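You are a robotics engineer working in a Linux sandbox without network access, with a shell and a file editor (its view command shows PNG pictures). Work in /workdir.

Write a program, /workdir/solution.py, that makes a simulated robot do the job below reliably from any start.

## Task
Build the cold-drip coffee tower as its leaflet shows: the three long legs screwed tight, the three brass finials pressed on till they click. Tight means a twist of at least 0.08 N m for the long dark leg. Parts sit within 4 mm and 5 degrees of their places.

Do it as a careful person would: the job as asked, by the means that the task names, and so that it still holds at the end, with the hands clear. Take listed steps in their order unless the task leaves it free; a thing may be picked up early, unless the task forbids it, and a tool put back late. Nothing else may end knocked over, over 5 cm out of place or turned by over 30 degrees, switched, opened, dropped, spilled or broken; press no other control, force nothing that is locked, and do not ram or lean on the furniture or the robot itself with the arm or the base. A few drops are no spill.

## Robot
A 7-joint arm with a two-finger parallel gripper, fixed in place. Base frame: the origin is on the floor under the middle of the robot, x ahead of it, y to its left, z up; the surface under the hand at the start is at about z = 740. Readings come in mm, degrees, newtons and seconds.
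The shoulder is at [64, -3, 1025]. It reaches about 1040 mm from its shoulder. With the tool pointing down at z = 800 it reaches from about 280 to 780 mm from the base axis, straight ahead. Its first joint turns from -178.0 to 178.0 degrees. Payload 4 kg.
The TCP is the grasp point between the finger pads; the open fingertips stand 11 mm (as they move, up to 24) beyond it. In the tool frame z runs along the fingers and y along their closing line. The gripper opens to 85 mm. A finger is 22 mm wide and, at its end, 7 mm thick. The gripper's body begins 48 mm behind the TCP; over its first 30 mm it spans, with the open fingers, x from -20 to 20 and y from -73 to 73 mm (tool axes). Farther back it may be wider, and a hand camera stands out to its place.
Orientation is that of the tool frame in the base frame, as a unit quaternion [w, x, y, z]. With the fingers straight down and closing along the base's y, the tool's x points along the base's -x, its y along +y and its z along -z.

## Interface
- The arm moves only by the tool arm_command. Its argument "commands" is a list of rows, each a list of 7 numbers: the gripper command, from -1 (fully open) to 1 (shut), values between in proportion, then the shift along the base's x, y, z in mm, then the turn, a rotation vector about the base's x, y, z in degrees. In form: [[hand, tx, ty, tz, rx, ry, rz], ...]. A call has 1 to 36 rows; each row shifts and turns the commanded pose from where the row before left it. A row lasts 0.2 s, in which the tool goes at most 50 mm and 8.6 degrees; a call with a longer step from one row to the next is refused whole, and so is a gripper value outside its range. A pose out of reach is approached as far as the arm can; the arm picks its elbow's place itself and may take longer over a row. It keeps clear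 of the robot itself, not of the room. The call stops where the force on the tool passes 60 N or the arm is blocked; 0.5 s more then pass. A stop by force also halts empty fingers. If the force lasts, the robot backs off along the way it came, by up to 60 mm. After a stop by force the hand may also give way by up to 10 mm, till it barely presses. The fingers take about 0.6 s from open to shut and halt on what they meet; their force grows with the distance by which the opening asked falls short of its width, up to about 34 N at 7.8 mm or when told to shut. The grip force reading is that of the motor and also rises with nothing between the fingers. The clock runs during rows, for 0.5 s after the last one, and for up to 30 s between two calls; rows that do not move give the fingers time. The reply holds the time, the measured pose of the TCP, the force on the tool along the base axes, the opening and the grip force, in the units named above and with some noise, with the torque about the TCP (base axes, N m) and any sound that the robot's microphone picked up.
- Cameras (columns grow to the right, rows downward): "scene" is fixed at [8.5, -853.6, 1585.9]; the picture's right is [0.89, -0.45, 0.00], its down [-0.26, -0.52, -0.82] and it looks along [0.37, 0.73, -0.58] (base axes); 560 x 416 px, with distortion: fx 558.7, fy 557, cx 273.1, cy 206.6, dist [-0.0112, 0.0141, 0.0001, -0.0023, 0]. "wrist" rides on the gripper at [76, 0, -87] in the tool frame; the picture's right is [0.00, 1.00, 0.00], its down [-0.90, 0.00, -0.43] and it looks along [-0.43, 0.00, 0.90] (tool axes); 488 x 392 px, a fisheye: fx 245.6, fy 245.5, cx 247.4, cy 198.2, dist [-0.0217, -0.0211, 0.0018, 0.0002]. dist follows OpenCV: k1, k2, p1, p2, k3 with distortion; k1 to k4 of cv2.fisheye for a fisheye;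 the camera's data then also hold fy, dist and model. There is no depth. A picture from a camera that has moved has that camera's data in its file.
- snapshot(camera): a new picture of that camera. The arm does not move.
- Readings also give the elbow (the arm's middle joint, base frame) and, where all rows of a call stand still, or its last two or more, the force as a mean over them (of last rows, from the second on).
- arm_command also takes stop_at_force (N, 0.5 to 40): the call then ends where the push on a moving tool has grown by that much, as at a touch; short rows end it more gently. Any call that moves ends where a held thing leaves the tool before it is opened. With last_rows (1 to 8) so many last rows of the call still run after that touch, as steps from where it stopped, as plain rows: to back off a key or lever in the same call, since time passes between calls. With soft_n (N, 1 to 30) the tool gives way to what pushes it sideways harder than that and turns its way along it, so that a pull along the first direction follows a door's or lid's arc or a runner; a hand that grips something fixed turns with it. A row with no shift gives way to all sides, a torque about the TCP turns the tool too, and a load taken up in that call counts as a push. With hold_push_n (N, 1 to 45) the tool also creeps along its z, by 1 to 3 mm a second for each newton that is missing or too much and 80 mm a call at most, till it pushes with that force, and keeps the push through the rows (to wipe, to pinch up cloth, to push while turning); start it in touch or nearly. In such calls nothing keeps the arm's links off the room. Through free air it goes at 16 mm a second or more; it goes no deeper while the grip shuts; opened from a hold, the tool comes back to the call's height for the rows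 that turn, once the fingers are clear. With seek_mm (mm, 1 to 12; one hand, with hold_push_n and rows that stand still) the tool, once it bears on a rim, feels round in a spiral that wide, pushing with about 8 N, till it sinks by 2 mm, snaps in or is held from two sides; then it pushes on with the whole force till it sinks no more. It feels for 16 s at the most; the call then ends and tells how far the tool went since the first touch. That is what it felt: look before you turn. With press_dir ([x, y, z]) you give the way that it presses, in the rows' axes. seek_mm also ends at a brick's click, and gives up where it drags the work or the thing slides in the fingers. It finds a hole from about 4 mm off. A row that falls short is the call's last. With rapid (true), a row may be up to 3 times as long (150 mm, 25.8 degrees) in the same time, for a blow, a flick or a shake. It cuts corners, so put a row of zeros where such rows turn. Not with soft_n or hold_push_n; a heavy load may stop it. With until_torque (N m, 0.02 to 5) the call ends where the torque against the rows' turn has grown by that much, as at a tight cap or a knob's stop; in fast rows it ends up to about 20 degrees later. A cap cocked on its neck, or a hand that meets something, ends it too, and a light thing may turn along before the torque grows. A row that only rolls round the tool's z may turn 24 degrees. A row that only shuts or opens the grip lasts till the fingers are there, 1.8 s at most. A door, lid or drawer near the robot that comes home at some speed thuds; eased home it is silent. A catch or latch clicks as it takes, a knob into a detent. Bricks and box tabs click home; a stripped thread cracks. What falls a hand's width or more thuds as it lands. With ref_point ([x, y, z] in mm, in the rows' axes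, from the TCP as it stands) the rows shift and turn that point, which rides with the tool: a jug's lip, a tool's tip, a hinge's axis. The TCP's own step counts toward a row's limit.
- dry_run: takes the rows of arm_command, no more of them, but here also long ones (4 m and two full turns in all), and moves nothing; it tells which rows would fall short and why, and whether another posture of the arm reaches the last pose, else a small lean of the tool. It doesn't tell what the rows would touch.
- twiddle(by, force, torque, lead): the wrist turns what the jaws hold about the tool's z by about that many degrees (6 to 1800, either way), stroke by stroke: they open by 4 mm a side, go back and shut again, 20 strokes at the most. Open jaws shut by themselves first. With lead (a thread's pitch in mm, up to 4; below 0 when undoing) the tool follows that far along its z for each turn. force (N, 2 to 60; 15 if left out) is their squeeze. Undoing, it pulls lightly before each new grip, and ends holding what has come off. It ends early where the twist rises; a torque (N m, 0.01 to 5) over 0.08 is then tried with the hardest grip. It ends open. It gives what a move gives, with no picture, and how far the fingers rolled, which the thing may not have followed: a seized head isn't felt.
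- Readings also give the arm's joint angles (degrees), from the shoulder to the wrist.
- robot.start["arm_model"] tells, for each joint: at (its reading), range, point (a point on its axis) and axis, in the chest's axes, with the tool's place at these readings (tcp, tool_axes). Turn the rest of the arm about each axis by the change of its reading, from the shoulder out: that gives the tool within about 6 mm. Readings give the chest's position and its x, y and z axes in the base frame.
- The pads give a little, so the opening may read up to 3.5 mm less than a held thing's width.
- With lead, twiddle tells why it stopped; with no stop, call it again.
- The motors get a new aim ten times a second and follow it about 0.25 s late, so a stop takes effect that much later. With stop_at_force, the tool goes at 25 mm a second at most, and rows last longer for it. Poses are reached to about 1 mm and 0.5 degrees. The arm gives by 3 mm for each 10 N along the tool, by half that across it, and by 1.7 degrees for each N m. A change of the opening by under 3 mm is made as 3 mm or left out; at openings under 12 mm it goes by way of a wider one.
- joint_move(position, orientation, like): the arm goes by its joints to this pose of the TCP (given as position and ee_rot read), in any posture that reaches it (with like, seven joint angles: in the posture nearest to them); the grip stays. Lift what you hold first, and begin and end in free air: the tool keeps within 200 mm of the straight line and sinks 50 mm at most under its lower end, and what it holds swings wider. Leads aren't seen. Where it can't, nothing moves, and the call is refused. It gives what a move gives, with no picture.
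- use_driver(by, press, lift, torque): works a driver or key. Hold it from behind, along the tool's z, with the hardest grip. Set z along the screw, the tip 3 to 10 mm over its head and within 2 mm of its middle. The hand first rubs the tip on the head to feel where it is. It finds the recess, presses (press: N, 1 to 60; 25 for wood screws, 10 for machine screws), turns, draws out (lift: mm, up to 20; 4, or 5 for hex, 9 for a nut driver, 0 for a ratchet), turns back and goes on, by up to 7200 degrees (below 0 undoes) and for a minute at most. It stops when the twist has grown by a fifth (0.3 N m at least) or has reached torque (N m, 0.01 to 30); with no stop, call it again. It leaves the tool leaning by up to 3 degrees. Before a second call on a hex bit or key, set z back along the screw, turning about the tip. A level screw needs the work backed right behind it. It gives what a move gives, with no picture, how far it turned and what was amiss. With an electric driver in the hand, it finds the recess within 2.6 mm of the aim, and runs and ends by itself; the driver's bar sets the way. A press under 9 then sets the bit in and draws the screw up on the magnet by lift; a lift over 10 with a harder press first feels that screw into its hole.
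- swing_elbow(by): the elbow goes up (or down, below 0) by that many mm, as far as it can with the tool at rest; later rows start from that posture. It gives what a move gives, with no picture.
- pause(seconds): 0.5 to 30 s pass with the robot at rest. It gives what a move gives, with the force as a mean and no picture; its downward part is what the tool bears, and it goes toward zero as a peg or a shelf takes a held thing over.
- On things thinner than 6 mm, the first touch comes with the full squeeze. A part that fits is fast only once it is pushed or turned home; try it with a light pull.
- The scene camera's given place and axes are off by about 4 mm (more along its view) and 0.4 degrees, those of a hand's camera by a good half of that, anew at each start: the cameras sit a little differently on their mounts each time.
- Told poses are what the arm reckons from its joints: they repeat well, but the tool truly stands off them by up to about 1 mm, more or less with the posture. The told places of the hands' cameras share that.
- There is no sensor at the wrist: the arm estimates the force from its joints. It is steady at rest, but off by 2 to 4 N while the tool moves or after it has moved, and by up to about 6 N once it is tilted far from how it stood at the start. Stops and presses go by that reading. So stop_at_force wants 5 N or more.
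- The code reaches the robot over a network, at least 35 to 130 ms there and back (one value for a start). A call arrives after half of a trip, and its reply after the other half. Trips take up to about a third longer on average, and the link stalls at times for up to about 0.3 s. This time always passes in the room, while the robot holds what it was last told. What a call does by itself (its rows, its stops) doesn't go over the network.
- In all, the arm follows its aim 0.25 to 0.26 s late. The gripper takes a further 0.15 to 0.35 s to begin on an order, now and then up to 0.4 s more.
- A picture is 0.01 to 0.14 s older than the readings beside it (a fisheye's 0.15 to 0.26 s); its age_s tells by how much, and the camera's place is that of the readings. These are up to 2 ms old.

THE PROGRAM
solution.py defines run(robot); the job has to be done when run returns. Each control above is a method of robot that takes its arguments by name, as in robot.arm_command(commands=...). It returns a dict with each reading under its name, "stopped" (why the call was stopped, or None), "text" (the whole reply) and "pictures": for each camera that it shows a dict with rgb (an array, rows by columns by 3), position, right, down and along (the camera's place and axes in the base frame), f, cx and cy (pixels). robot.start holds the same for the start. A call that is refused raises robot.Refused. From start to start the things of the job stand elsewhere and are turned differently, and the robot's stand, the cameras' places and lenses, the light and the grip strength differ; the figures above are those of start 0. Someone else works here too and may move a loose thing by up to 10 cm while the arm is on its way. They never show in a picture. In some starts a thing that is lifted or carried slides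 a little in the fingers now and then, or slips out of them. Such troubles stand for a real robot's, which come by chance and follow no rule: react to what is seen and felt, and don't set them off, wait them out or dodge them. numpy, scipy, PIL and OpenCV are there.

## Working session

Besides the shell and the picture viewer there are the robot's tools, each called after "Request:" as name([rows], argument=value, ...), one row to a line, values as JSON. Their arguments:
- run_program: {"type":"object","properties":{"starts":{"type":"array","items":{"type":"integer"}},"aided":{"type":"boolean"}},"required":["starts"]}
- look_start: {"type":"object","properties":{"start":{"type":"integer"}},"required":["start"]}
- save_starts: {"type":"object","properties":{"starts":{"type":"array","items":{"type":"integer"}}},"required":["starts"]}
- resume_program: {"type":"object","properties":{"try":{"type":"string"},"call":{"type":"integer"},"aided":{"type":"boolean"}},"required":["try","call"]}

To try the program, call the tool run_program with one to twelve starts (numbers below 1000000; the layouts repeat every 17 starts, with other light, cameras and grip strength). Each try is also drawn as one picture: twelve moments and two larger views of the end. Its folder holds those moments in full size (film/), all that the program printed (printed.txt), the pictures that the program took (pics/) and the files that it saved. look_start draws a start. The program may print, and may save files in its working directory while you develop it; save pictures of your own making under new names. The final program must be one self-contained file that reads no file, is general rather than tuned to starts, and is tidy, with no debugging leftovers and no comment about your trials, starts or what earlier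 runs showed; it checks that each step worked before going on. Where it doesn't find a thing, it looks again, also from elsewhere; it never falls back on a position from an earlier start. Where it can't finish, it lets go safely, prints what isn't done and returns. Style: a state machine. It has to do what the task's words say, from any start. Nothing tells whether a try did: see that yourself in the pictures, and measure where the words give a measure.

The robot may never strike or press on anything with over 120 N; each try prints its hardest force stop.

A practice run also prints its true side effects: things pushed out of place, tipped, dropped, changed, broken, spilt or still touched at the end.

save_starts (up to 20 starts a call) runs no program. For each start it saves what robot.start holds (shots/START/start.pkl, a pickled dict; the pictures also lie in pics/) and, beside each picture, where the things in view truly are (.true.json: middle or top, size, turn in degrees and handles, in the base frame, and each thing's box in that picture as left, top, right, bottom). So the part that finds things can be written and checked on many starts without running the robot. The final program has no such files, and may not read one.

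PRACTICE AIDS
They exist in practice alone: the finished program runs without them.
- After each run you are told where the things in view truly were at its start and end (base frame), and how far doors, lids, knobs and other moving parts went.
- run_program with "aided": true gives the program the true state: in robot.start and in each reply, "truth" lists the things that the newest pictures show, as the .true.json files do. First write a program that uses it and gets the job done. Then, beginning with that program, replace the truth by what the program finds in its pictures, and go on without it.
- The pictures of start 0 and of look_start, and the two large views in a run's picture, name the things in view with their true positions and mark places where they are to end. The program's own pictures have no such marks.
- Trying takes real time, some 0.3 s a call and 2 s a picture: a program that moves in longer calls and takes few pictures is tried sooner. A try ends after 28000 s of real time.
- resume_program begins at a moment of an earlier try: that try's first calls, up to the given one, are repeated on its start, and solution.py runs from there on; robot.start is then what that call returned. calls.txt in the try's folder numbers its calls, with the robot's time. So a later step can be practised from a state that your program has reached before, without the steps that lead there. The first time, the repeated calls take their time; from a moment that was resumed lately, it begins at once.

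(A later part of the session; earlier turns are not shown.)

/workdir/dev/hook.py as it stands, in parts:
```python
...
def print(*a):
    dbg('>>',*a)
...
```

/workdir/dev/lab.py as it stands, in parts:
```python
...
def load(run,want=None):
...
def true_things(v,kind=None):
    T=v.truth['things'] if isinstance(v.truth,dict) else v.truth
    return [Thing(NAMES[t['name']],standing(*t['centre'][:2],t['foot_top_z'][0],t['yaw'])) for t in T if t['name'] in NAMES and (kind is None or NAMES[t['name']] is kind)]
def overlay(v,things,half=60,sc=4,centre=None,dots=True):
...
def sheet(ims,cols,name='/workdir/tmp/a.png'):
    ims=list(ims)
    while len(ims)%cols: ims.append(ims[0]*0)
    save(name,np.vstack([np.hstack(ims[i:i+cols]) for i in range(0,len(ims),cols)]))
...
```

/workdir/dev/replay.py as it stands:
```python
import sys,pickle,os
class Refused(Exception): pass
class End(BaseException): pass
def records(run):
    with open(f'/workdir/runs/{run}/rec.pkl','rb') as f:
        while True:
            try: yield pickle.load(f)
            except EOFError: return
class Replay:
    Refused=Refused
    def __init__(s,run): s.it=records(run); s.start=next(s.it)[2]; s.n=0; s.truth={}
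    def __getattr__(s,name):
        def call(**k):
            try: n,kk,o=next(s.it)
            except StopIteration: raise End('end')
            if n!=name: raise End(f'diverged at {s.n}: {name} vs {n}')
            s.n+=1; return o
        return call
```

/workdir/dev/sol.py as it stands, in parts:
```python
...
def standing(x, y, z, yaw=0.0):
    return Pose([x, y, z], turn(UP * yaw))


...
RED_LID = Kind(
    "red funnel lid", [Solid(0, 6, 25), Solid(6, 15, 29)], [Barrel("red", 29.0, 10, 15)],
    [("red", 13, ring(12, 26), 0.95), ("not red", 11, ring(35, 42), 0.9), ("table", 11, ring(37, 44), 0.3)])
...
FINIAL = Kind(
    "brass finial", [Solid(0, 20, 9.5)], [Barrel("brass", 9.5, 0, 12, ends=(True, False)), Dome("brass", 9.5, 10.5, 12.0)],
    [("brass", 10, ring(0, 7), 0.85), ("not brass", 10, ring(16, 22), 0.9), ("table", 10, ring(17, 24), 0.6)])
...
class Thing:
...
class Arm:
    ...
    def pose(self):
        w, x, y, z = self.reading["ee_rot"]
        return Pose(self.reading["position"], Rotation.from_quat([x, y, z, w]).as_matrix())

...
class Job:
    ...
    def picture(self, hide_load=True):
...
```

```bash
cd /workdir; cat > dev/brief.sh <<'E'
#!/bin/bash
# brief.sh run_dir from_step [to_step]
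awk -v a=$2 -v b=${3:-99} '/^#/{s=$3; gsub(/[\[\]]/,"",s); s+=0} s>=a&&s<=b' /workdir/runs/$1/log.txt | sed -E 's/ +/ /g; s/\[ /[/g; s/-0\. /0. /g; s/\[-?0\. 0\. -?0\. ?\] //; s/ j $//; s/arm_command //; s/stopped in row/row/' | cut -c1-${W:-190}
E
chmod +x dev/brief.sh; dev/brief.sh 015_start5 0
```

```text
#0 t=0 [0] survey [286.8 359.5 1071.1]
#35 t=39 [0] calibrate [296.4 -506.8 1129.3]
 match base 1 v 6 [2.8 -2.1 0. ] [0. 0. 0.1] 1404/1659 [1.74 -1.13 -1.47 -0.27 0.05 -0.22] -> [524.8 195.9 740. ]
#55 t=86 [0] choose [520.2 205.3 912.5]
 match long leg 1 v 1 [-0.2 -0.6 0. ] 44/50 -> [581.5 12.3 754. ]
#60 t=106 [0] grasp long leg [608.6 14. 1019.9]
 plan cost 0.4 grip (0, 0, 98) yaw 60 lean 0 spin -45 0.7s
 match long leg 1 v 1 [0.4 -0.9 0. ] 50/50 -> [581.9 11.4 754. ]
 match long leg 1 v 1 [0.6 -0.1 0.4] [0.1 -0.3 0. ] 31/36 -> [581.9 11.4 753.6]
#75 t=126 [0] carry long leg [582. 11.1 857.4] j [11 40 16 87 -12 55 69]
 match long leg 1 v 1 [0.9 -0.1 0.4] [0. -0.4 0. ] 34/36 -> [581.9 11.7 773. ]
 match long leg 1 v 1 [2.2 0.1 0.7] [0. -1.5 0. ] 34/36 -> [582. 196.1 799.3]
 match base 1 v 1 [0. -0.3 0.2] 99/131 -> [524.7 195.6 740.2]
#81 t=135 [0] seat long leg [582.3 196.1 903.4] j [34 42 25 75 -18 67 8]
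#85 t=143 [0] screw long leg [582.4 195.7 870.5]
 #88 twiddle {'by': 520, 'force': 20, 'torque': 0.14, 'lead': 1.0} [583.3, 195.7, 866.3] F [0.1, 0.1, -0.7] o 26.5 ['mean force: [0.19, 0.02, -0.54]', 'fingers rolled: 520.0', 'strokes: 4'] 
 #98 twiddle {'by': 520, 'force': 20, 'torque': 0.14, 'lead': 1.0} [583.1, 195.4, 867.3] F [-0.9, 1.7, -1.6] o 26.5 ['mean force: [-0.87, 1.77, -1.8]', 'fingers rolled: 520.0', 'strokes: 4']
 #108 twiddle {'by': 520, 'force': 20, 'torque': 0.14, 'lead': 1.0} [583.2, 195.4, 865.8] F [-0.2, -1.1, -1.0] o 26.5 ['mean force: [-0.24, -1.11, -0.93]', 'fingers rolled: 392.0', 'strokes:
>> nip 1432.0 0.05
#111 t=276 [0] check long leg [583.2 195.5 865.8]
 match base 1 v 2 [0.9 -0.1 0.2] 348/487 -> [525.6 195.5 740.3]
 match long leg 1 v 2 [0.7 0.1 1.3] [0.1 0. 0. ] 99/99 -> [582.9 195.8 764.5]
>> placed long leg [-0.2 0.2 1.2] 0.1
 true-est [0.1 -0.8 0.2] z [763.0, 904.0] tilt 0
#119 t=291 [1] choose long leg [577.2 185.9 968.3]
 match long leg 1 v 1 [-1.2 -1.6 0. ] 48/50 -> [580.6 -42.7 754. ]
#123 t=298 [1] grasp long leg [608.1 -43.9 1019.1]
 plan cost 0.3 grip (0, 0, 98) yaw -60 lean 0 spin -285 0.4s
 match long leg 1 v 1 [-0.1 0.5 0. ] 50/50 -> [580.4 -42.2 754. ]
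 match long leg 1 v 1 [-0.8 0.4 0.3] [0.3 0.6 0. ] 30/36 -> [580.7 -42.3 753.7]
#136 t=316 [1] carry long leg [580.4 -42.2 857.9] j [6 40 18 87 -14 55 -44]
 match long leg 1 v 1 [-0.2 0.3 0.5] [0.3 0.5 0. ] 30/37 -> [580.6 -42.7 773.5]
 match long leg 1 v 1 [0.3 -0.1 0. ] [0.2 0.4 0. ] 32/36 -> [492.2 137.3 800.2]
 match long leg 2 v 1 [-1.2 -0.8 -0.2] [0. 0. 0.1] 228/273 -> [581.7 195. 763.2]
#142 t=326 [1] seat long leg [491.3 136.8 904.1] j [17 28 0 98 0 54 -2]
 #144 {'stop_at_force': 7.0} [489.3, 134.7, 870.7] F [-3.1, 0.6, 2.2] o 17.6 ["row 17: touch 
#146 t=333 [1] screw long leg [490.6 134.7 870.8]
 #156 twiddle {'by': 520, 'force': 20, 'torque': 0.14, 'lead': 1.0} [490.2, 135.3, 869.5] F [-0.4, -1.2, -1.5] o 26.5 ['mean force: [-0.26, -1.22, -1.43]', 'fingers rolled: 520.0', 'strokes:
 #162 twiddle {'by': 520, 'force': 20, 'torque': 0.14, 'lead': 1.0} [490.3, 135.3, 867.9] F [0.4, -0.8, -1.3] o 26.5 ['mean force: [0.23, -0.83, -1.25]', 'fingers rolled: 520.0', 'strokes: 4
 #165 twiddle {'by': 520, 'force': 20, 'torque': 0.14, 'lead': 1.0} [490.2, 135.5, 867.3] F [0.1, -0.6, 0.4] o 26.5 ['mean force: [-0.04, -0.6, 0.43]', 'fingers rolled: 386.0', 'strokes: 4',
>> nip 1426.0 0.26
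#168 t=463 [1] check long leg [490.2 135. 867.4]
 match long leg 2 v 2 [-0.3 -0.1 0.8] [0. 0. -0.1] 439/545 -> [581.4 195. 763.9]
 match long leg 1 v 2 [-0.5 0.4 1.1] [0.1 0.1 0. ] 95/99 -> [489.7 135.5 764.3]
>> placed long leg [-0.1 0.4 0.3] 0.1
 true-est [0.3 -0.5 -0.4] z [763.0, 904.0] tilt 0
#176 t=477 [2] choose long leg [484.6 125.5 966.8]
 match long leg 1 v 1 [-0.4 1.6 0. ] 50/50 -> [579.4 -97.5 754. ]
#180 t=485 [2] grasp long leg [605.9 -103.6 1020.5]
 plan cost 0.0 grip (0, 0, 98) yaw -15 lean 0 spin -315 0.7s
 match long leg 1 v 1 [-0.2 0. 0. ] 50/50 -> [579.2 -97.6 754. ]
 match long leg 1 v 1 [2. 0. 0.9] [0.4 -1.1 0. ] 35/37 -> [579.3 -97.5 753.1]
#202 t=510 [2] carry long leg [579.1 -98.2 857.3] j [-3 40 14 85 -11 56 4]
 match long leg 1 v 1 [1.5 0.3 0.8] [0.3 -1. 0. ] 34/37 -> [579.1 -97.5 772. ]
 match long leg 1 v 1 [1.9 -0.3 0.6] [0.4 -0.8 0. ] 34/38 -> [489.9 255.4 801. ]
 match long leg 3 v 1 [0.1 1.7 -0.2] 253/281 -> [489.8 137.2 763.7]
#208 t=522 [2] seat long leg [489.8 254.6 904.9] j [31 33 0 88 0 59 -1]
 #211 {'stop_at_force': 7.0} [488.9, 255.6, 870.2] F [1.1, -2.0, 0.5] o 17.6 ["row 16: touch 
#213 t=531 [2] screw long leg [490.3 256.3 870.2]
 #219 twiddle {'by': 520, 'force': 20, 'torque': 0.14, 'lead': 1.0} [489.9, 256.3, 870.5] F [-0.9, -1.3, -0.4] o 26.5 ['mean force: [-0.8, -1.24, -0.46]', 'fingers rolled: 520.0', 'strokes: 
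 #229 twiddle {'by': 520, 'force': 20, 'torque': 0.14, 'lead': 1.0} [489.7, 256.2, 866.8] F [-0.9, 1.7, -0.3] o 26.5 ['mean force: [-0.88, 1.51, -0.32]', 'fingers rolled: 520.0', 'strokes: 4
 #231 twiddle {'by': 520, 'force': 20, 'torque': 0.14, 'lead': 1.0} [490.1, 256.1, 867.8] F [-0.6, -1.1, -1.0] o 26.5 ['mean force: [-0.58, -1.02, -0.91]', 'fingers rolled: 376.0', 'strokes:
>> nip 1416.0 0.21
#234 t=659 [2] check long leg [489.6 256.2 867.9]
 match long leg 3 v 2 [-1.1 0.7 0.6] [0. 0. -0.4] 523/598 -> [488.7 137.9 764.3]
 match long leg 1 v 2 [-0.4 0.8 0.9] [0.1 0.1 0. ] 100/100 -> [489.4 256.4 764.6]
>> placed long leg [-0.2 0.1 0.3] 0.1
 true-est [92.6 -61.4 -0.8] z [763.0, 904.0] tilt 0
#242 t=674 [3] choose long leg [487.5 244.5 968.2]
 match red banded b 1 v 1 [0.1 0.8 0. ] 57/60 -> [501.8 359.7 740. ]
#246 t=680 [3] grasp red banded beaker [514.2 369.1 942.4]
 plan cost 7.2 grip (0, 0, 64) yaw 45 lean -8 spin -45 2.5s
 match red banded b 1 v 1 [-0.2 -0.1 -0.1] 60/60 -> [501.6 359.6 739.9]
 match red banded b 1 v 1 [-0.2 -0.2 0.4] [0.1 -0.2 0. ] 41/41 -> [500.9 359.5 739.5]
#264 t=702 [3] carry red banded beaker [502.5 360.6 812.2] j [38 54 -3 65 3 69 4]
 match red banded b 1 v 1 [-0.6 -0.1 0.6] [0. -0.1 0. ] 41/41 -> [501.2 359.1 759.8]
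 match red banded b 1 v 1 [-0.9 -0.1 0.5] [-0.1 -0.4 0. ] 39/41 -> [522.1 197.1 795.9]
 match long leg 4 v 1 [0.4 -0.7 -0.2] 168/178 -> [489.8 255.7 764.1]
#270 t=711 [3] seat red banded beaker [524.7 196.7 868.6] j [23 41 4 81 -7 66 -17]
 #279 {'stop_at_force': 7.0} [525.5, 195.1, 835.3] F [-0.1, -0.7, 0.0] o 57.7 ["row 15: touch 
#281 t=725 [3] check red banded beaker [525.5 195.1 835.2]
 match long leg 4 v 2 [-0.2 -0.1 0.2] [0. 0. 0.2] 525/639 -> [489.6 255.6 764.3]
 match red banded b 1 v 2 [1. 1.3 1.6] [1.1 -0.7 0. ] 100/111 -> [525.2 196.7 764.6]
>> placed red banded beaker [1.3 0.8 0.3] 1.5
 true-est [-0.2 -1.7 -1.8] z [763.0, 838.0] tilt 0
#289 t=736 [4] choose red banded beaker [520.2 185.6 914.3]
 match red funnel l 1 v 1 [-0.9 -0.9 0. ] 60/60 -> [348.8 117.9 740. ]
#293 t=742 [4] grasp red funnel lid [354.6 120.3 883.3]
 plan cost 2.0 grip (0, 0, 12) yaw 30 lean -15 spin -30 2.2s
 match red funnel l 1 v 1 [1.4 0.5 0. ] 41/60 -> [350.2 118.5 740. ]
 match red funnel l 1 v 1 [0.2 -0.1 1.2] [0.1 -2.7 0. ] 41/42 -> [349.6 118.1 738.7]
#310 t=762 [4] carry red funnel lid [354.3 120.6 769.6] j [21 39 -4 116 6 40 1]
 match red funnel l 1 v 1 [-0.1 -0.1 2. ] [0.1 -3.2 0. ] 40/42 -> [349.2 117.9 757.7]
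 match red funnel l 1 v 1 [-0.8 0.1 1.7] [0.1 -2.7 0. ] 34/42 -> [523.9 196.9 862.4]
 match red banded b 5 v 1 [-0.7 -0.2 -0.2] [0. 0. -0.1] 229/298 -> [524.5 196.5 764.1]
#316 t=772 [4] seat red funnel lid [530.2 197. 893.5] j [20 45 1 70 -5 79 -18]
 #320 {'stop_at_force': 7.0} [529.1, 196.8, 861.7] F [0.1, 0.3, 0.5] o 57.7 ["row 15: touch 
#322 t=781 [4] check red funnel lid [529.1 196.7 861.7]
 match red banded b 5 v 2 [0.6 0.3 0.3] [0. 0. 0.2] 518/618 -> [525.1 196.9 764.4]
 match red funnel l 1 v 2 [-1.2 0.4 1. ] [1.5 -0.7 0. ] 119/120 -> [523.4 197.1 833. ]
>> placed red funnel lid [-1.7 0.3 -0.3] 1.6
 true-est [0.6 -0.1 -1.9] z [832.0, 847.0] tilt 0
#330 t=793 [5] choose red funnel lid [520.9 186.5 936. ]
 match walnut plate 1 v 1 [-0.7 4.6 -0.3] [0. 0. -2.] 130/145 -> [366.1 502.5 757.7]
#334 t=802 [5] grasp walnut plate [368.6 501.4 895.5]
 plan cost 0.4 grip (0, 48.4, 4) yaw 4 lean 0 spin 0 0.5s
 match walnut plate 1 v 1 [-0.7 0.4 -0.6] [0. 0. -0.1] 84/120 -> [365.4 502.9 757.1]
 match walnut plate 1 v 1 [-1.1 0.6 1.8] [-0.3 0. 1. ] 80/84 -> [363.4 502.2 755.5]
#347 t=818 [5] carry walnut plate [362. 551.2 773.9] j [62 58 2 62 -2 59 -56]
 match walnut plate 1 v 1 [-0.9 0.5 1.8] [-0.2 0. 1. ] 77/84 -> [363.7 502.1 774.3]
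 match walnut plate 1 v 1 [-0.8 0.5 1.2] [-0.1 -0.1 1. ] 80/84 -> [521.4 30.7 974.3]
 match red funnel l 6 v 1 [-0.2 -1.5 -0.1] [0. 0. -0.1] 223/284 -> [523.2 195.6 833.2]
 match walnut plate 1 v 1 [-0.9 0.7 1.7] [-0.3 -0.1 1. ] 74/84 -> [522.9 193.6 929.1]
#357 t=839 [5] seat walnut plate [524.8 242.7 947.3] j [29 34 3 79 -2 68 -26]
 #366 {'stop_at_force': 7.0} [524.6, 243.7, 917.9] F [0.2, 1.0, -0.2] o 51.5 ["row 12: touch 
 #367 {'hold_push_n': 10} [524.3, 244.7, 895.1] F [-0.5, 2.2, 1.1] o 51.5 ['mean force: [0.05, 2.59, 0.49]'] 
#369 t=854 [5] check walnut plate [524.3 242.6 894.3]
 match red funnel l 6 v 2 [0.2 1.3 0. ] 91/108 -> [523.5 196.9 833.2]
 match walnut plate 1 v 2 [-1.3 -1.3 -1.9] [0.9 -0.5 -0.5] 230/289 -> [523. 195. 876.4]
>> placed walnut plate [-0.9 -0.8 -2.8] 1.2
 true-est [1.3 0. -1.2] z [878.0, 886.0] tilt 0
#377 t=866 [6] choose walnut plate [520.7 186.1 976.3]
 match green flange 1 v 1 [-1.4 0.9 0. ] 54/58 -> [398.3 209.7 740. ]
#381 t=872 [6] grasp green flanged cylinder [410.8 215.3 924.6]
 plan cost 1.2 grip (0, 0, 47) yaw 90 lean 0 spin -60 0.9s
 match green flange 1 v 1 [0.4 0.1 -0.1] 53/58 -> [398.7 209.8 739.9]
 match green flange 1 v 1 [-1.4 -0.2 2.2] [0.3 0.1 0. ] 42/42 -> [398.2 208.5 737.7]
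#390 t=885 [6] carry green flanged cylinder [398.7 209.5 795.5] j [21 35 -15 114 16 33 43]
 match green flange 1 v 1 [-1.2 -0.1 2. ] [0.1 -0.2 0. ] 41/41 -> [398.2 208.9 757.5]
 match green flange 1 v 1 [-0.9 -0.2 7.5] [0.2 0.4 0. ] 44/44 -> [522.3 195.6 905. ]
 match walnut plate 7 v 1 [-0.1 -0.6 -0.3] [0. 0. -0.4] 88/141 -> [522.9 194.4 878.9]
#396 t=894 [6] seat green flanged cylinder [522.7 195.2 968.1] j [20 30 -4 81 2 69 6]
 #400 {'stop_at_force': 7.0} [522.8, 194.1, 944.2] F [-1.8, 0.4, 0.4] o 45.6 ["row 7: touch 
 #401 {'hold_push_n': 10} [523.2, 195.0, 928.1] F [-2.8, -0.8, 10.0] o 45.6 ['mean force: [-1.76, -0.46, 5.03]'] 
 #402 {'hold_push_n': 10, 'seek_mm': 4} [525.8, 197.7, 928.6] F [-8.4, -6.7, 8.1] o 45.6 ['mean force: [0.06, -0.51, 7.6]', 'the tool went since the first touch: [2.6, 2.8, 0.3]'] 
>> NOT HOME 6.062341023500153
#404 t=921 [6] check green flanged cylinder [525.6 197.7 928.7]
 match walnut plate 7 v 2 [1. 2. -1.] [0. 0. 0.1] 261/418 -> [523.9 196.4 877.9]
 match green flange 1 v 2 [-0.1 0.7 -4.7] [1.5 -1.8 0. ] 108/116 -> [525.6 198.2 868.3]
>> placed green flanged cylinder [1.7 1.8 2.4] 1.9
 true-est [-0.6 -1.2 0.1] z [866.0, 924.0] tilt 0
#412 t=935 [7] choose green flanged cylinder [521.9 187.6 1011.1]
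 match filter disc 1 v 1 [0.7 -0.8 0. ] 36/40 -> [594.4 -168. 740. ]
#416 t=944 [7] grasp filter disc [606.9 -171.5 937.6]
 plan cost 4.0 grip (0, 0, 63.5) yaw -15 lean 0 spin -315 2.4s
 match filter disc 1 v 1 [0.1 -0.2 0. ] 40/40 -> [594.5 -168.1 740. ]
 match filter disc 1 v 1 [-1.3 -0.1 -0.6] [0.3 1.3 0. ] 39/40 -> [594.7 -168. 740.7]
#427 t=958 [7] carry filter disc [594.3 -168.3 821.2] j [-14 46 8 80 -7 54 8]
 match filter disc 1 v 1 [-0.7 -0.1 -0.9] [0.3 0.9 0. ] 39/40 -> [594.8 -168.2 760.6]
 match filter disc 1 v 1 [0.9 -0.1 -0.7] [0.2 0.6 0. ] 40/40 -> [528. 198.7 949.4]
 match green flange 8 v 1 [-0.5 -0.7 -0.2] 149/210 -> [525.1 197.5 865.7]
#434 t=972 [7] seat filter disc [526.2 197.9 1029.9] j [20 28 -6 73 3 79 4]
 #444 {'stop_at_force': 7.0} [524.4, 197.6, 952.6] F [-0.2, -0.8, 0.6] o 12.9 ["row 26: touch 
#446 t=995 [7] check filter disc [524.4 197.6 952.6]
 match green flange 8 v 2 [0.1 0.1 0.3] 342/522 -> [525.2 197.6 865.9]
 match filter disc 1 v 2 [0. 0. 0.] 0/0 -> [524.8 197.4 871.4]
>> placed filter disc [-0.4 -0.2 1.5] 0.3
 true-est [1.2 0.6 0.1] z [870.0, 940.0] tilt 0
#454 t=1009 [8] choose filter disc [519.8 187.3 1019.3]
 match short post 1 v 1 [-1.4 -2.4 0. ] 44/44 -> [510.4 -41.5 754. ]
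#458 t=1016 [8] grasp short post [532.1 -40.7 984. ]
 plan cost 0.3 grip (0, 0, 68) yaw -60 lean 0 spin -285 0.5s
 match short post 1 v 1 [0.2 0.4 0. ] 43/43 -> [510.6 -41.1 754. ]
 match short post 1 v 1 [0.6 0.2 0.8] [0. -0.7 0. ] 24/26 -> [510.7 -40.8 753.2]
#473 t=1037 [8] carry short post [510.8 -40.6 827.3] j [6 35 16 103 -14 43 -43]
 match short post 1 v 1 [0.2 0.3 0.8] [-0.1 -0.1 0. ] 22/26 -> [510.2 -41.1 772.5]
 match short post 1 v 1 [0.7 -0.3 0.1] [0. -0.3 0. ] 25/26 -> [581.6 195.7 929.1]
 match filter disc 9 v 1 [-0.2 -0.2 0. ] [0. 0. -0.1] 118/166 -> [524.6 197.1 870. ]
#479 t=1048 [8] seat short post [581.2 195.4 1002.6] j [20 36 0 64 0 80 -6]
 #481 {'stop_at_force': 7.0} [581.0, 195.4, 959.8] F [-0.9, -2.3, -1.2] o 17.6 ["row 26: touch 
#483 t=1057 [8] check short post [581.5 196.7 959.8]
 match filter disc 9 v 2 [0.6 0.4 0. ] [0. 0. 0.2] 394/523 -> [525.2 197.6 869.9]
 match short post 1 v 2 [0.6 0.5 1. ] [0.5 0. 0. ] 88/88 -> [581.7 195.6 887.5]
>> placed short post [-0.3 -1.1 1.6] 0.2
 true-est [0.3 -0.6 0.1] z [886.0, 990.0] tilt 0
#491 t=1070 [9] choose short post [577. 185.6 1061.2]
 match short post 1 v 1 [-2.5 -5.2 0. ] 44/44 -> [511.2 13.7 754. ]
#495 t=1077 [9] grasp short post [534.2 19.8 984.2]
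 plan cost 0.0 grip (0, 0, 68) yaw 0 lean 0 spin 15 0.4s
 match short post 1 v 1 [-0.1 -0.4 0. ] 43/43 -> [511.1 13.3 754. ]
 match short post 1 v 1 [0.5 -0.3 0.7] [-0.3 -0.2 0. ] 21/26 -> [511.4 13.3 753.3]
#513 t=1098 [9] carry short post [511.3 13.3 827.3] j [4 35 3 103 -3 42 1]
 match short post 1 v 1 [0. -0.2 0.5] [-0.3 0.2 0. ] 21/25 -> [511.3 13.3 772.8]
 match short post 1 v 1 [-0.3 -0.2 0.3] [-0.2 0.7 0. ] 23/25 -> [490.6 137.8 929. ]
 match short post 10 v 1 [-1.2 -0.5 -0.4] [0. 0. 0.1] 149/253 -> [580.5 195.1 885.5]
#519 t=1107 [9] seat short post [490.4 138.2 1002.6] j [16 22 -2 88 1 71 -4]
 #528 {'stop_at_force': 7.0} [488.1, 137.4, 959.6] F [-1.9, -2.7, 0.9] o 17.9 ["row 23: touch 
#530 t=1122 [9] check short post [489.5 137.6 959.6]
 match short post 10 v 2 [0.1 -0.4 0.3] [0. 0. -0.6] 363/517 -> [580.6 194.7 885.8]
 match short post 1 v 2 [0.3 0.2 1. ] [0.9 -0.3 0. ] 86/87 -> [488. 136.7 887.3]
>> placed short post [-0.2 -1.2 1.5] 0.2
 true-est [0. -0.7 0.2] z [886.0, 990.0] tilt 0
#538 t=1136 [10] choose short post [482.8 127.3 1061.5]
 match short post 1 v 1 [-0.5 -1.3 0. ] 44/44 -> [509.2 -96.5 754. ]
#542 t=1144 [10] grasp short post [529.2 -99.5 984.2]
 plan cost 0.0 grip (0, 0, 68) yaw -15 lean 0 spin -315 0.5s
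 match short post 1 v 1 [0.1 -0.1 0. ] 44/44 -> [509.3 -96.6 754. ]
 match short post 1 v 1 [1. 0. 0.8] [0.1 -0.8 0. ] 25/26 -> [509.4 -96.4 753.2]
#555 t=1160 [10] carry short post [509.2 -96.4 826.6] j [-7 36 8 101 -6 43 3]
 match short post 1 v 1 [1.1 0. 0.7] [0. -1.1 0. ] 24/26 -> [509.2 -96.6 773.4]
 match short post 1 v 1 [0.1 -0.2 0.2] [-0.1 0.3 0. ] 26/26 -> [490.3 256.7 928.4]
 match short post 11 v 1 [0.4 0.6 0. ] [0. 0. 0.2] 221/300 -> [488.4 137.3 885.7]
#562 t=1172 [10] seat short post [489.6 256.1 1001.2] j [26 28 -7 78 4 74 -4]
 #571 {'stop_at_force': 7.0} [488.9, 256.3, 958.8] F [0.8, -0.7, 0.3] o 17.6 ["row 25: touch 
#573 t=1188 [10] check short post [489.6 256.3 958.7]
 match short post 11 v 2 [-0.2 0.4 0.5] [0. 0. -0.1] 457/590 -> [488.2 137.7 886.3]
 match short post 1 v 2 [0.1 0.6 1. ] [0. 0.4 0. ] 86/88 -> [489.2 256.9 887.2]
>> placed short post [-0.8 -0.6 0.9] 0.2
 true-est [0.8 -0.9 -0.3] z [886.0, 990.0] tilt 0
#581 t=1202 [11] choose short post [485.9 245.2 1060.7]
 match walnut plate 1 v 1 [0.9 4.5 -0.4] [0. 0. -2.] 144/145 -> [535.6 514.3 757.6]
#585 t=1211 [11] grasp walnut plate [521.8 495.3 893.8]
 plan cost 0.2 grip (0, -48.4, 4) yaw 4 lean 0 spin 0 0.4s
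 match walnut plate 1 v 1 [-0.8 0.1 -0.7] 99/120 -> [534.8 514.5 756.9]
 match walnut plate 1 v 1 [-1.4 -0.7 1.7] [0.2 -0.3 -1.2] 80/83 -> [532.6 514.7 755.3]
#603 t=1231 [11] carry walnut plate [538.4 465.9 773.5] j [44 64 0 49 0 67 -40]
 match walnut plate 1 v 1 [-0.9 -0.7 1.5] [0. -0.2 -1.2] 77/83 -> [532.7 514.2 775.6]
 match walnut plate 1 v 1 [-1. -0.4 1. ] [0.2 0.1 -0.9] 65/83 -> [524.9 363.5 1058.1]
 match short post 10 v 1 [0.2 0.3 0. ] 211/259 -> [489.5 257.2 886.2]
 match walnut plate 1 v 1 [-1.1 -0.6 1.6] [0.1 -0.5 -1.1] 73/83 -> [521.8 198.2 1013.7]
#612 t=1248 [11] seat walnut plate [523.2 149.1 1031.8] j [18 25 2 76 -1 79 -18]
 #619 {'stop_at_force': 7.0} [523.7, 150.0, 1002.9] F [0.6, -0.3, -1.7] o 51.5 ["row 13: touch 
 #620 {'hold_push_n': 10} [524.1, 150.3, 995.1] F [-1.1, -0.7, 6.7] o 51.9 ['mean force: [-0.64, -0.89, 5.04]'] 
 #621 {'hold_push_n': 10, 'seek_mm': 4} [525.0, 148.7, 986.1] F [-0.5, -1.5, -0.9] o 51.5 ['mean force: [-1.51, -1.37, 5.68]', 'the tool went since the first touch: [0.6, -1.8, -9.1]', 'row 
#623 t=1279 [11] check walnut plate [525.1 148.8 986.2]
 match short post 10 v 2 [0. -0.2 0. ] [0. 0. 0.8] 26/41 -> [489.5 257. 886.2]
 match walnut plate 1 v 2 [-1.1 -0.5 1.6] [2.3 -6.6 0.2] 224/287 -> [522.8 196.2 969.6]
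>> placed walnut plate [-2. -1.9 -2.6] 0.8
 true-est [1.5 -0.2 -1.2] z [971.0, 979.0] tilt 0
#631 t=1291 [12] choose walnut plate [520.5 186.7 1066.5]
 match brass finial 1 v 1 [-2.1 0.5 0. ] 22/23 -> [319.7 -138.6 740. ]
#636 t=1303 [12] grasp brass finial [326.9 -142.2 889.4]
 plan cost 8.0 grip (0, 0, 9) yaw -30 lean -8 spin -15 2.3s
 match brass finial 1 v 1 [-0.2 0. 0. ] 26/26 -> [319.4 -138.6 740. ]
 match brass finial 1 v 1 [1.2 0. -1.5] [0. 0.4 0. ] 10/10 -> [320.6 -139.4 741.3]
#654 t=1325 [12] carry brass finial [321.8 -139.9 767.9] j [-22 35 9 127 -10 28 9]
 match brass finial 1 v 1 [1.1 0. -1.5] [0. 0.3 0. ] 10/10 -> [320.6 -139.2 761.4]
 match brass finial 1 v 1 [1.2 0.1 -1.6] [0. 0.3 0. ] 11/11 -> [582.1 195.9 1017.4]
 match walnut plate 10 v 1 [0.2 0.5 -0.9] [0. 0. -0.6] 122/179 -> [523. 196.7 971.4]
#661 t=1340 [12] seat brass finial [583. 195. 1043.9] j [19 39 6 52 -11 94 -60]
 #663 {'stop_at_force': 7.0} [584.7, 195.6, 1008.5] F [0.6, -1.6, -0.5] o 18.7 ["row 17: touch 
#665 t=1347 [12] snap_on brass finial [584.8 195.6 1008.3]
 #672 {'stop_at_force': 7.0} [584.0, 197.3, 1025.2] F [-1.2, -0.9, 0.6] o 0.0 ["row 13: touch 
 #680 {} [584.2, 197.8, 1023.6] F [-2.4, -0.6, 20.0] o 0.0 ['heard: snap'] 
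>> snap snap [-2.4 -0.6 20. ]
#681 t=1365 [12] check brass finial [583.6 196.8 1048.6]
 match walnut plate 10 v 2 [0.7 -0.6 -0.8] 267/394 -> [523.7 196.1 970.6]
 match brass finial 1 v 2 [-0.8 -1.9 -0.1] [0. 0.8 0. ] 37/47 -> [582.1 195.4 980.5]
>> placed brass finial [-0.7 -1.1 1.9] 0.8
 true-est [-0.1 -0.4 1.4] z [979.0, 1000.0] tilt 0
#689 t=1377 [13] choose brass finial [578.4 187.6 1088.4]
 match brass finial 1 v 1 [-3.4 0. 0. ] 6/14 -> [428.4 146.9 740. ]
>> step 14: the brass finial is not where it was
#693 t=1385 [13] recover brass finial [423.3 143.5 937.7]
#693 t=1385 [13] give_up brass finial [423.3 143.5 937.7]
>> not done: brass finial, brass finial, blue banded tank, blue lid, valve pin
real 1667.2364008426666 calls 693
```

```bash
cd /workdir; for s in 0 1 2 3; do echo == $s; dev/brief.sh 015_start$s 0 | tail -$((s==1?22:7)); done; echo == 8;  dev/brief.sh 015_start8 11; grep -h "NOT HOME\|nip" runs/015*/log.txt | paste -s
```

```text
== 0
 plan cost 4.0 grip (0, 0, 63.5) yaw 15 lean 0 spin 0 3.2s
 match filter disc 1 v 1 [0. 0. 0.] 0/40 -> [633.5 104.2 740. ]
>> step 8: the filter disc is not where it was
#436 t=975 [7] recover filter disc [633.2 104.6 849.3]
#436 t=975 [7] give_up filter disc [633.2 104.6 849.3]
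>> not done: filter disc, short post, short post, short post, walnut plate, brass finial, brass finial, brass finial, blue banded tank, blue lid, valve pin
real 1122.5882587432861 calls 436
== 1
 match walnut plate 1 v 1 [-1.2 0.3 1.3] [0. -0.1 0.7] 76/84 -> [521.4 94.2 928.3]
#372 t=882 [5] seat walnut plate [523.2 142.9 946.3] j [23 29 10 88 -5 64 -13]
 #375 {'stop_at_force': 7.0} [523.8, 143.9, 893.8] F [0.6, 3.2, 1.6] o 51.7 ["row 34: touch 
#377 t=894 [5] check walnut plate [522.7 143.4 893.9]
 match red funnel l 6 v 2 [1.4 0.5 0. ] [0. 0. -0.5] 62/84 -> [523.8 97. 832.9]
 match walnut plate 1 v 2 [-2. -0.5 -1.2] [0.4 -1. -0.4] 230/290 -> [522.3 95. 875.9]
>> placed walnut plate [-1.9 -0.3 -3. ] 1.0
 true-est [1. 0.2 -0.9] z [878.0, 886.0] tilt 0
#385 t=907 [6] choose walnut plate [518.6 87.2 974.8]
 match green flange 1 v 1 [2.7 0.2 0. ] 46/56 -> [692.3 249.3 740. ]
#389 t=914 [6] grasp green flanged cylinder [675.8 243.4 925. ]
 plan cost 1.1 grip (0, 0, 47) yaw 15 lean 8 spin 0 0.8s
 match green flange 1 v 1 [0.1 -0.2 -0.1] 57/58 -> [692.4 249.1 739.9]
 match green flange 1 v 1 [-1.3 -0.3 1.9] [0.4 0.4 0.1] 40/40 -> [691.5 249.8 737.8]
#413 t=940 [6] carry green flanged cylinder [690.8 248.9 796.4] j [25 58 7 60 -6 54 -3]
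 match green flange 1 v 1 [-0.7 -0.5 2.2] [0.5 0.2 0.1] 40/40 -> [691.4 249.9 757.3]
 #417 {} [689.0, 246.1, 976.2] F [0.6, 0.1, -0.4] o 0.0 ['heard: thud', 'row 8: the held thing left the tool 
>> step 7: the arm was stopped on its way: row 8: the held thing left the tool; the commanded pose is now the measured one
#417 t=946 [6] recover green flanged cylinder [689. 246.1 976.2]
#417 t=946 [6] give_up green flanged cylinder [689. 246.1 976.2]
>> not done: green flanged cylinder, filter disc, short post, short post, short post, walnut plate, brass finial, brass finial, brass finial, blue banded tank, blue lid, valve pin
real 1111.981473684311 calls 417
== 2
#612 t=1274 [12] choose walnut plate [470.8 184.3 1067.7]
 match brass finial 1 v 1 [-3.5 0. 0. ] 9/19 -> [411.9 52.1 740. ]
>> step 13: the brass finial is not where it was
#616 t=1283 [12] recover brass finial [396.7 49.2 887.9]
#616 t=1283 [12] give_up brass finial [396.7 49.2 887.9]
>> not done: brass finial, brass finial, brass finial, blue banded tank, blue lid, valve pin
real 1422.4614326953888 calls 616
== 3
 slopes, offsets, step = np.vstack(slopes), np.concatenate(offsets), np.zeros(len(free))
 ~~~~~~~~~^^^^^^^^
 return _nx.concatenate(arrs, 0, dtype=dtype, casting=casting)
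 ~~~~~~~~~~~~~~~^^^^^^^^^^^^^^^^^^^^^^^^^^^^^^^^^^^^^^^
ValueError: need at least one array to concatenate

== 8
#584 t=1238 [11] choose short post [593.6 -106.1 1060.4]
 match walnut plate 1 v 1 [3.3 0.1 -0.4] [0. 0. -0.7] 145/145 -> [821.6 3. 757.6]
#588 t=1247 [11] grasp walnut plate [799.7 2.8 893.7]
 plan cost 1.7 grip (0, -48.4, 4) yaw -43 lean 8 spin 0 0.6s
 match walnut plate 1 v 1 [-0.1 0.4 -0.6] 85/120 -> [821.5 3.4 757.1]
 match walnut plate 1 v 1 [-1.1 -0.5 1.5] [0.1 -0.1 -0.9] 85/87 -> [820.4 4.8 755.4]
#598 t=1261 [11] carry walnut plate [786.6 -30.7 775.8] j [3 69 11 37 -5 68 -40]
 match walnut plate 1 v 1 [-1.2 -0.6 1.3] [0.1 -0.1 -0.9] 84/88 -> [821.1 4.4 775.1]
 match walnut plate 1 v 1 [-1.3 -0.5 1. ] [0.2 0.1 -1. ] 77/85 -> [703.5 -50.3 1057.2]
 match short post 10 v 1 [0.4 -0.2 -0.1] [0. 0. 0.1] 208/250 -> [605. -100.2 885. ]
 match walnut plate 1 v 1 [-1. -0.5 1.3] [0.2 -0.1 -1. ] 82/87 -> [584.9 -164.7 1012.8]
#607 t=1277 [11] seat walnut plate [548.7 -197.8 1032.7] j [-13 26 12 77 -3 71 -22]
 #616 {'stop_at_force': 7.0} [548.5, -198.4, 988.8] F [0.9, -2.5, -0.2] o 52.1 ["row 27: touch 
#618 t=1293 [11] check walnut plate [549. -197.4 989. ]
 match short post 10 v 2 [0.9 -0.4 0. ] [0. 0. -0.3] 22/38 -> [605.9 -100.5 885. ]
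 match walnut plate 1 v 2 [-1.5 0.7 -0.7] [-0.3 -0.7 0.2] 238/287 -> [584.1 -166.1 969.6]
>> placed walnut plate [-1.7 -1.3 -1.4] 0.8
 true-est [0.9 -0.3 0. ] z [971.0, 979.0] tilt 0
#626 t=1306 [12] choose walnut plate [576.5 -171.3 1068.4]
 match brass finial 1 v 1 [-2.1 5.4 0. ] 12/21 -> [461.1 -120.7 740. ]
#630 t=1314 [12] grasp brass finial [454. -123.4 936.7]
 plan cost 7.4 grip (0, 0, 9) yaw -90 lean 0 spin -240 3.1s
>> step 13: the arm fell short of its aim
#632 t=1323 [12] recover brass finial [473.3 -127.1 828. ]
#632 t=1323 [12] give_up brass finial [473.3 -127.1 828. ]
>> not done: brass finial, brass finial, brass finial, blue banded tank, blue lid, valve pin
real 1480.795416355133 calls 632
>> nip 1416.0 0.24	>> nip 1436.0 0.24	>> nip 1436.0 0.14	>> nip 1416.0 0.26	>> nip 1426.0 0.41	>> nip 1426.0 0.19	>> NOT HOME 5.878860082052938	>> nip 1416.0 0.22	>> nip 1436.0 0.07	>> nip 1426.0 0.48	>> nip 1412.0 0.27	>> nip 1416.0 0.2	>> nip 1422.0 0.11	>> nip 1432.0 0.05	>> nip 1426.0 0.26	>> nip 1416.0 0.21	>> NOT HOME 6.062341023500153	>> nip 1422.0 0.5	>> nip 1426.0 0.34	>> nip 1432.0 0.32	>> NOT HOME 3.5202138126308
```

```bash
cd /workdir; for s in 0 1 2 3 5 8; do echo == $s; dev/brief.sh 015_start$s 0 | awk '/^#/{st=$4; step=$3} /match/&&st=="carry"{print step,$0}' | grep -E "v 1 \[[^]]* -?([3-9]|[1-9][0-9])\.[0-9]? ?\] \[" | cut -c1-100; done; cd dev; python - <<'E'
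from replay import records
R=list(records('015_start1'))
for i in range(411,418):
    n,k,o=R[i]; print(i,n,o.get('t'),o.get('position'),o.get('opening'),[ (round(r[1]),round(r[2]),round(r[3])) for r in k.get('commands',[])][:9], [(t['centre'],t['tilt'],t['foot_top_z']) for t in o.get('truth') or [] if 'cyl' in t['name']])
E
ls /workdir/runs/015_start1/film
```

```text
== 0
== 1
== 2
== 3
== 5
[6]  match green flange 1 v 1 [-0.9 -0.2 7.5] [0.2 0.4 0. ] 44/44 -> [522.3 195.6 905. ]
== 8
411 arm_command 939.5 [690.8, 248.9, 796.4] 45.6 [(0, 0, 0)] [([693.0, 249.0, 769.0], 0, [740.0, 798.0])]
412 arm_command 940.5 [690.8, 248.9, 796.4] 45.6 [(0, 0, 0), (0, 0, 0)] [([693.0, 249.0, 769.0], 0, [740.0, 798.0])]
413 snapshot None None None [] [([693.0, 249.0, 769.0], 0, [740.0, 798.0])]
414 arm_command 942.6 [690.3, 248.6, 816.3] 45.6 [(0, 0, 3), (0, 0, 3), (0, 0, 3), (0, 0, 3), (0, 0, 3), (0, 0, 3), (0, 0, 0)] [([693.0, 249.0, 789.0], 0, [760.0, 818.0])]
415 arm_command 943.5 [690.3, 248.6, 816.1] 45.6 [(0, 0, 0), (0, 0, 0)] [([693.0, 249.0, 789.0], 0, [760.0, 818.0])]
416 snapshot None None None [] [([693.0, 249.0, 789.0], 0, [760.0, 818.0])]
417 arm_command 945.8 [689.0, 246.1, 976.2] 0.0 [(0, 0, 27), (0, 0, 27), (0, 0, 27), (0, 0, 27), (0, 0, 27), (0, 0, 27), (0, 0, 0), (-8, -10, 0), (-8, -10, 0)] [([735.0, 23.0, 779.0], 10, [744.0, 815.0])]
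00_0s.png
01_27s.png
02_60s.png
03_81s.png
04_113s.png
05_148s.png
06_272s.png
07_343s.png
08_508s.png
09_635s.png
10_800s.png
11_946s.png
```

View /workdir/runs/015_start1/film.png

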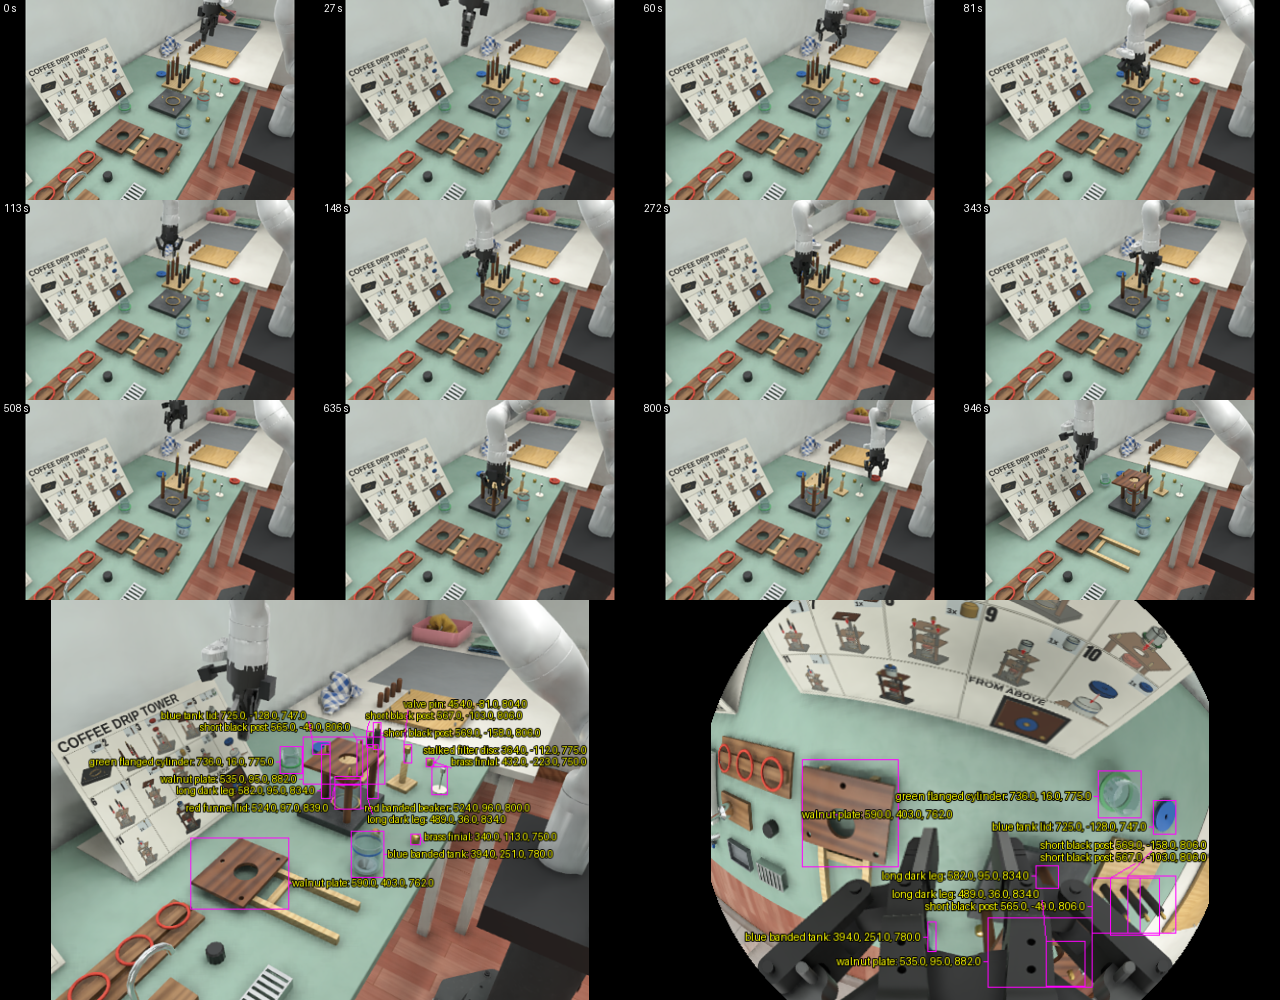

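```bash
cd /workdir; for s in 2 8; do dev/brief.sh 015_start$s 0 | grep -B9 -A6 "NOT HOME" | grep -v plan; done; for s in 0 2 3 8; do dev/brief.sh 015_start$s 6 6 | grep "match green.*\] \[" | cut -c1-90; done; cd dev; cat > t5.py <<'E'
from lab import *
ims=[]
for r in ('015_start1','015_start5'):
    V=list(load(r,lambda n,s,st,p:s==6 and st in('grasp','carry')).values())
    for v in V[-2:]: ims.append(cv2.resize(v.picture['rgb'][130:390,110:380],None,fx=1.6,fy=1.6,interpolation=cv2.INTER_CUBIC)[:400,:400])
sheet(ims,4)
E
python t5.py
```

```text
 match short post 1 v 1 [0.4 0. 0.8] [-0.1 -0.4 0. ] 25/25 -> [458.5 -325.7 753.2]
#476 t=1052 [8] carry short post [458.5 -325.8 827.1] j [-24 43 25 90 -21 52 -48]
 match short post 1 v 1 [0.4 0. 0.8] [-0.1 -0.4 0. ] 23/25 -> [458.7 -325.5 773.2]
 match short post 1 v 1 [1.2 -0.1 1. ] [-0.3 0.2 0. ] 23/25 -> [622.2 -205. 927.8]
 match filter disc 9 v 1 [-0.3 0.2 -0.5] 150/175 -> [578.5 -163.8 869.1]
#482 t=1062 [8] seat short post [621.4 -204.2 1001.9] j [-16 42 11 52 -7 86 -6]
 #491 {'stop_at_force': 7.0} [621.0, -203.8, 961.9] F [1.3, -1.6, 1.2] o 17.7 ["row 23: touch 
 #492 {'hold_push_n': 10} [621.0, -203.9, 961.8] F [-0.9, -0.8, 10.8] o 17.7 ['mean force: [-0.48, -1.03, 8.66]'] 
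 #493 {'hold_push_n': 10, 'seek_mm': 4} [622.1, -208.5, 961.7] F [4.9, -1.4, 4.8] o 17.7 ['mean force: [-0.63, -1.06, 7.24]', 'the tool went since the first touch: [1.1, -4.7, 0.0]'] 
>> NOT HOME 3.5202138126308
#495 t=1098 [8] check short post [622.3 -208.2 961.7]
 match filter disc 9 v 2 [4.9 -3.1 0.2] [0. 0. -1.6] 409/533 -> [583.3 -167. 869.3]
 match short post 1 v 2 [0.8 0.2 0.3] [0.5 1. 0. ] 88/88 -> [624.2 -208.6 888.9]
>> placed short post [0.2 -0.7 3.6] 0.2
 true-est [-0.2 -0.4 0.7] z [886.0, 990.0] tilt 0
#503 t=1111 [9] choose short post [611.9 -212.8 1063. ]
 match green flange 1 v 1 [-0.9 0.2 2.2] [-0.3 -0.1 0. ] 40/41 -> [458.5 303.6 737.7]
 match green flange 1 v 1 [-1. 0.2 2.6] [-0.2 -0.3 0. ] 39/41 -> [458.2 303.5 757.4]
 match green flange 1 v 1 [-0.6 0.1 2.3] [0. -1.1 0. ] 40/41 -> [474.3 144.2 909.9]
 match green flange 1 v 2 [0.5 0.1 0.8] [0.7 -0.8 0. ] 105/116 -> [475.9 144.9 866.9]
 match green flange 1 v 1 [-0.8 0. 2. ] [-0.1 -0.1 0. ] 42/42 -> [575.1 378.6 737.8]
 match green flange 1 v 1 [-0.9 0. 1.8] [0. -0.3 0. ] 42/42 -> [574.6 378.4 757.5]
 match green flange 1 v 1 [-0.9 0.1 1.9] [0. -0.6 0. ] 42/42 -> [471.4 193.5 910.5]
 match green flange 1 v 2 [0.3 0.1 1.4] [0.3 -1.4 0. ] 108/116 -> [473.1 193. 867. ]
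 match green flange 1 v 1 [-0.9 -0.1 2. ] [0.2 0.1 0. ] 41/41 -> [421. 183.9 737.9]
 match green flange 1 v 1 [-1.2 -0.3 1.9] [0.3 0. 0. ] 41/41 -> [421.3 183.7 757. ]
 match green flange 1 v 1 [-0.9 0. 2. ] [0. -0.7 0. ] 41/41 -> [570.9 294.6 911.6]
 match green flange 1 v 2 [0.4 0.7 1.9] [1.3 -1. 0. ] 108/116 -> [573.1 294.8 867.6]
 match green flange 1 v 1 [-0.9 0.1 2. ] [-0.1 0.1 0. ] 42/42 -> [659.3 -31.9 737.9]
 match green flange 1 v 1 [-0.6 0. 2.5] [0. -0.3 0. ] 43/43 -> [658.9 -31.7 757.6]
 match green flange 1 v 1 [-0.5 0.1 2.3] [0. -0.6 0. ] 42/42 -> [577.9 -163.9 910.6]
 match green flange 1 v 2 [0.9 -0.1 1.8] [-0.2 -1.5 0. ] 110/116 -> [579.6 -163.9 867.8]
```

View /workdir/tmp/a.png

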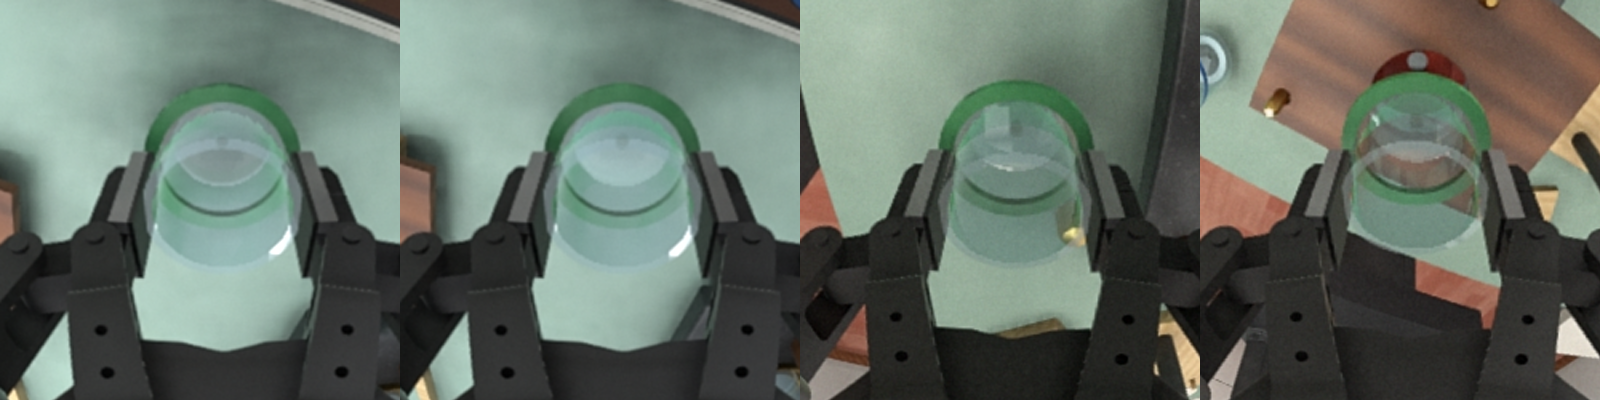

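```bash
cd /workdir; dev/brief.sh 015_start1 0 | grep -B8 "NOT HOME" | cut -c1-130; cd dev; cat > t5.py <<'E'
from lab import *
ims=[]
def near(v,kind,p): return min(true_things(v,kind),key=lambda t:np.linalg.norm(t.pose.p[:2]-p[:2]))
V=list(load('015_start5',lambda n,s,st,p:s==12 or s==13).values())
f=Thing(FINIAL,standing(319.8,-138.8,740))
ims+=[overlay(V[0],[f],20,8),overlay(V[1],[f],32,5),overlay(V[2],[f],53.4,3)[:320,:320]]
f=Thing(FINIAL,standing(582.3,195.3,980)); ims+=[overlay(V[5],[f],32,5)]
f=Thing(FINIAL,standing(429,144,740)); ims+=[overlay(V[7],[f],40,4)]
V=list(load('015_start2',lambda n,s,st,p:s==12).values())
f=Thing(FINIAL,standing(414,52,740)); ims+=[overlay(V[0],[f],32,5)]
V=list(load('015_start8',lambda n,s,st,p:s==12).values())
f=Thing(FINIAL,standing(461,-121,740)); ims+=[overlay(V[0],[f],32,5)]
V=list(load('015_start5',lambda n,s,st,p:s==4).values())
f=Thing(RED_LID,standing(349.6,118.2,740))
ims+=[overlay(V[0],[f],40,4),overlay(V[1],[f],80,2),overlay(V[2],[f],80,2)]
f=Thing(RED_LID,standing(524,196.5,832)); ims+=[overlay(V[5],[f],53.4,3)[:320,:320]]
V=list(load('015_start5',lambda n,s,st,p:n<20).values()); f=Thing(RED_LID,standing(349.6,118.2,740)); ims+=[overlay(V[0],[f],20,8)]
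sheet(ims,4)
E
python t5.py
```

```text
#281 t=722 [3] carry red banded beaker [397.2 38.6 812.9] j [12 30 4 118 2 39 20]
 match red banded b 1 v 1 [0.2 -0.5 0.1] [0. 0.4 0. ] 32/40 -> [396.7 38.6 759.1]
 match red banded b 1 v 1 [-0.1 -0.5 0.1] [0.1 0.1 0. ] 35/40 -> [524.2 97.8 796.4]
 match long leg 4 v 1 [0.3 -0.8 -0.1] 160/171 -> [489.7 155.9 763.9]
#287 t=732 [3] seat red banded beaker [525.2 97.6 869.5] j [16 38 8 87 -7 63 -6]
 #293 {'stop_at_force': 7.0} [524.4, 96.2, 842.8] F [1.4, 1.4, 1.2] o 56.8 ["row 8: touch 
 #294 {'hold_push_n': 10} [524.5, 96.3, 842.8] F [-3.1, 0.5, 8.9] o 56.8 ['mean force: [-2.81, 0.51, 8.8]'] 
 #295 {'hold_push_n': 10, 'seek_mm': 4} [519.0, 96.6, 842.8] F [4.8, -5.1, 6.5] o 56.8 ['mean force: [0.29, 0.78, 8.07]', 'the too
>> NOT HOME 5.878860082052938
```

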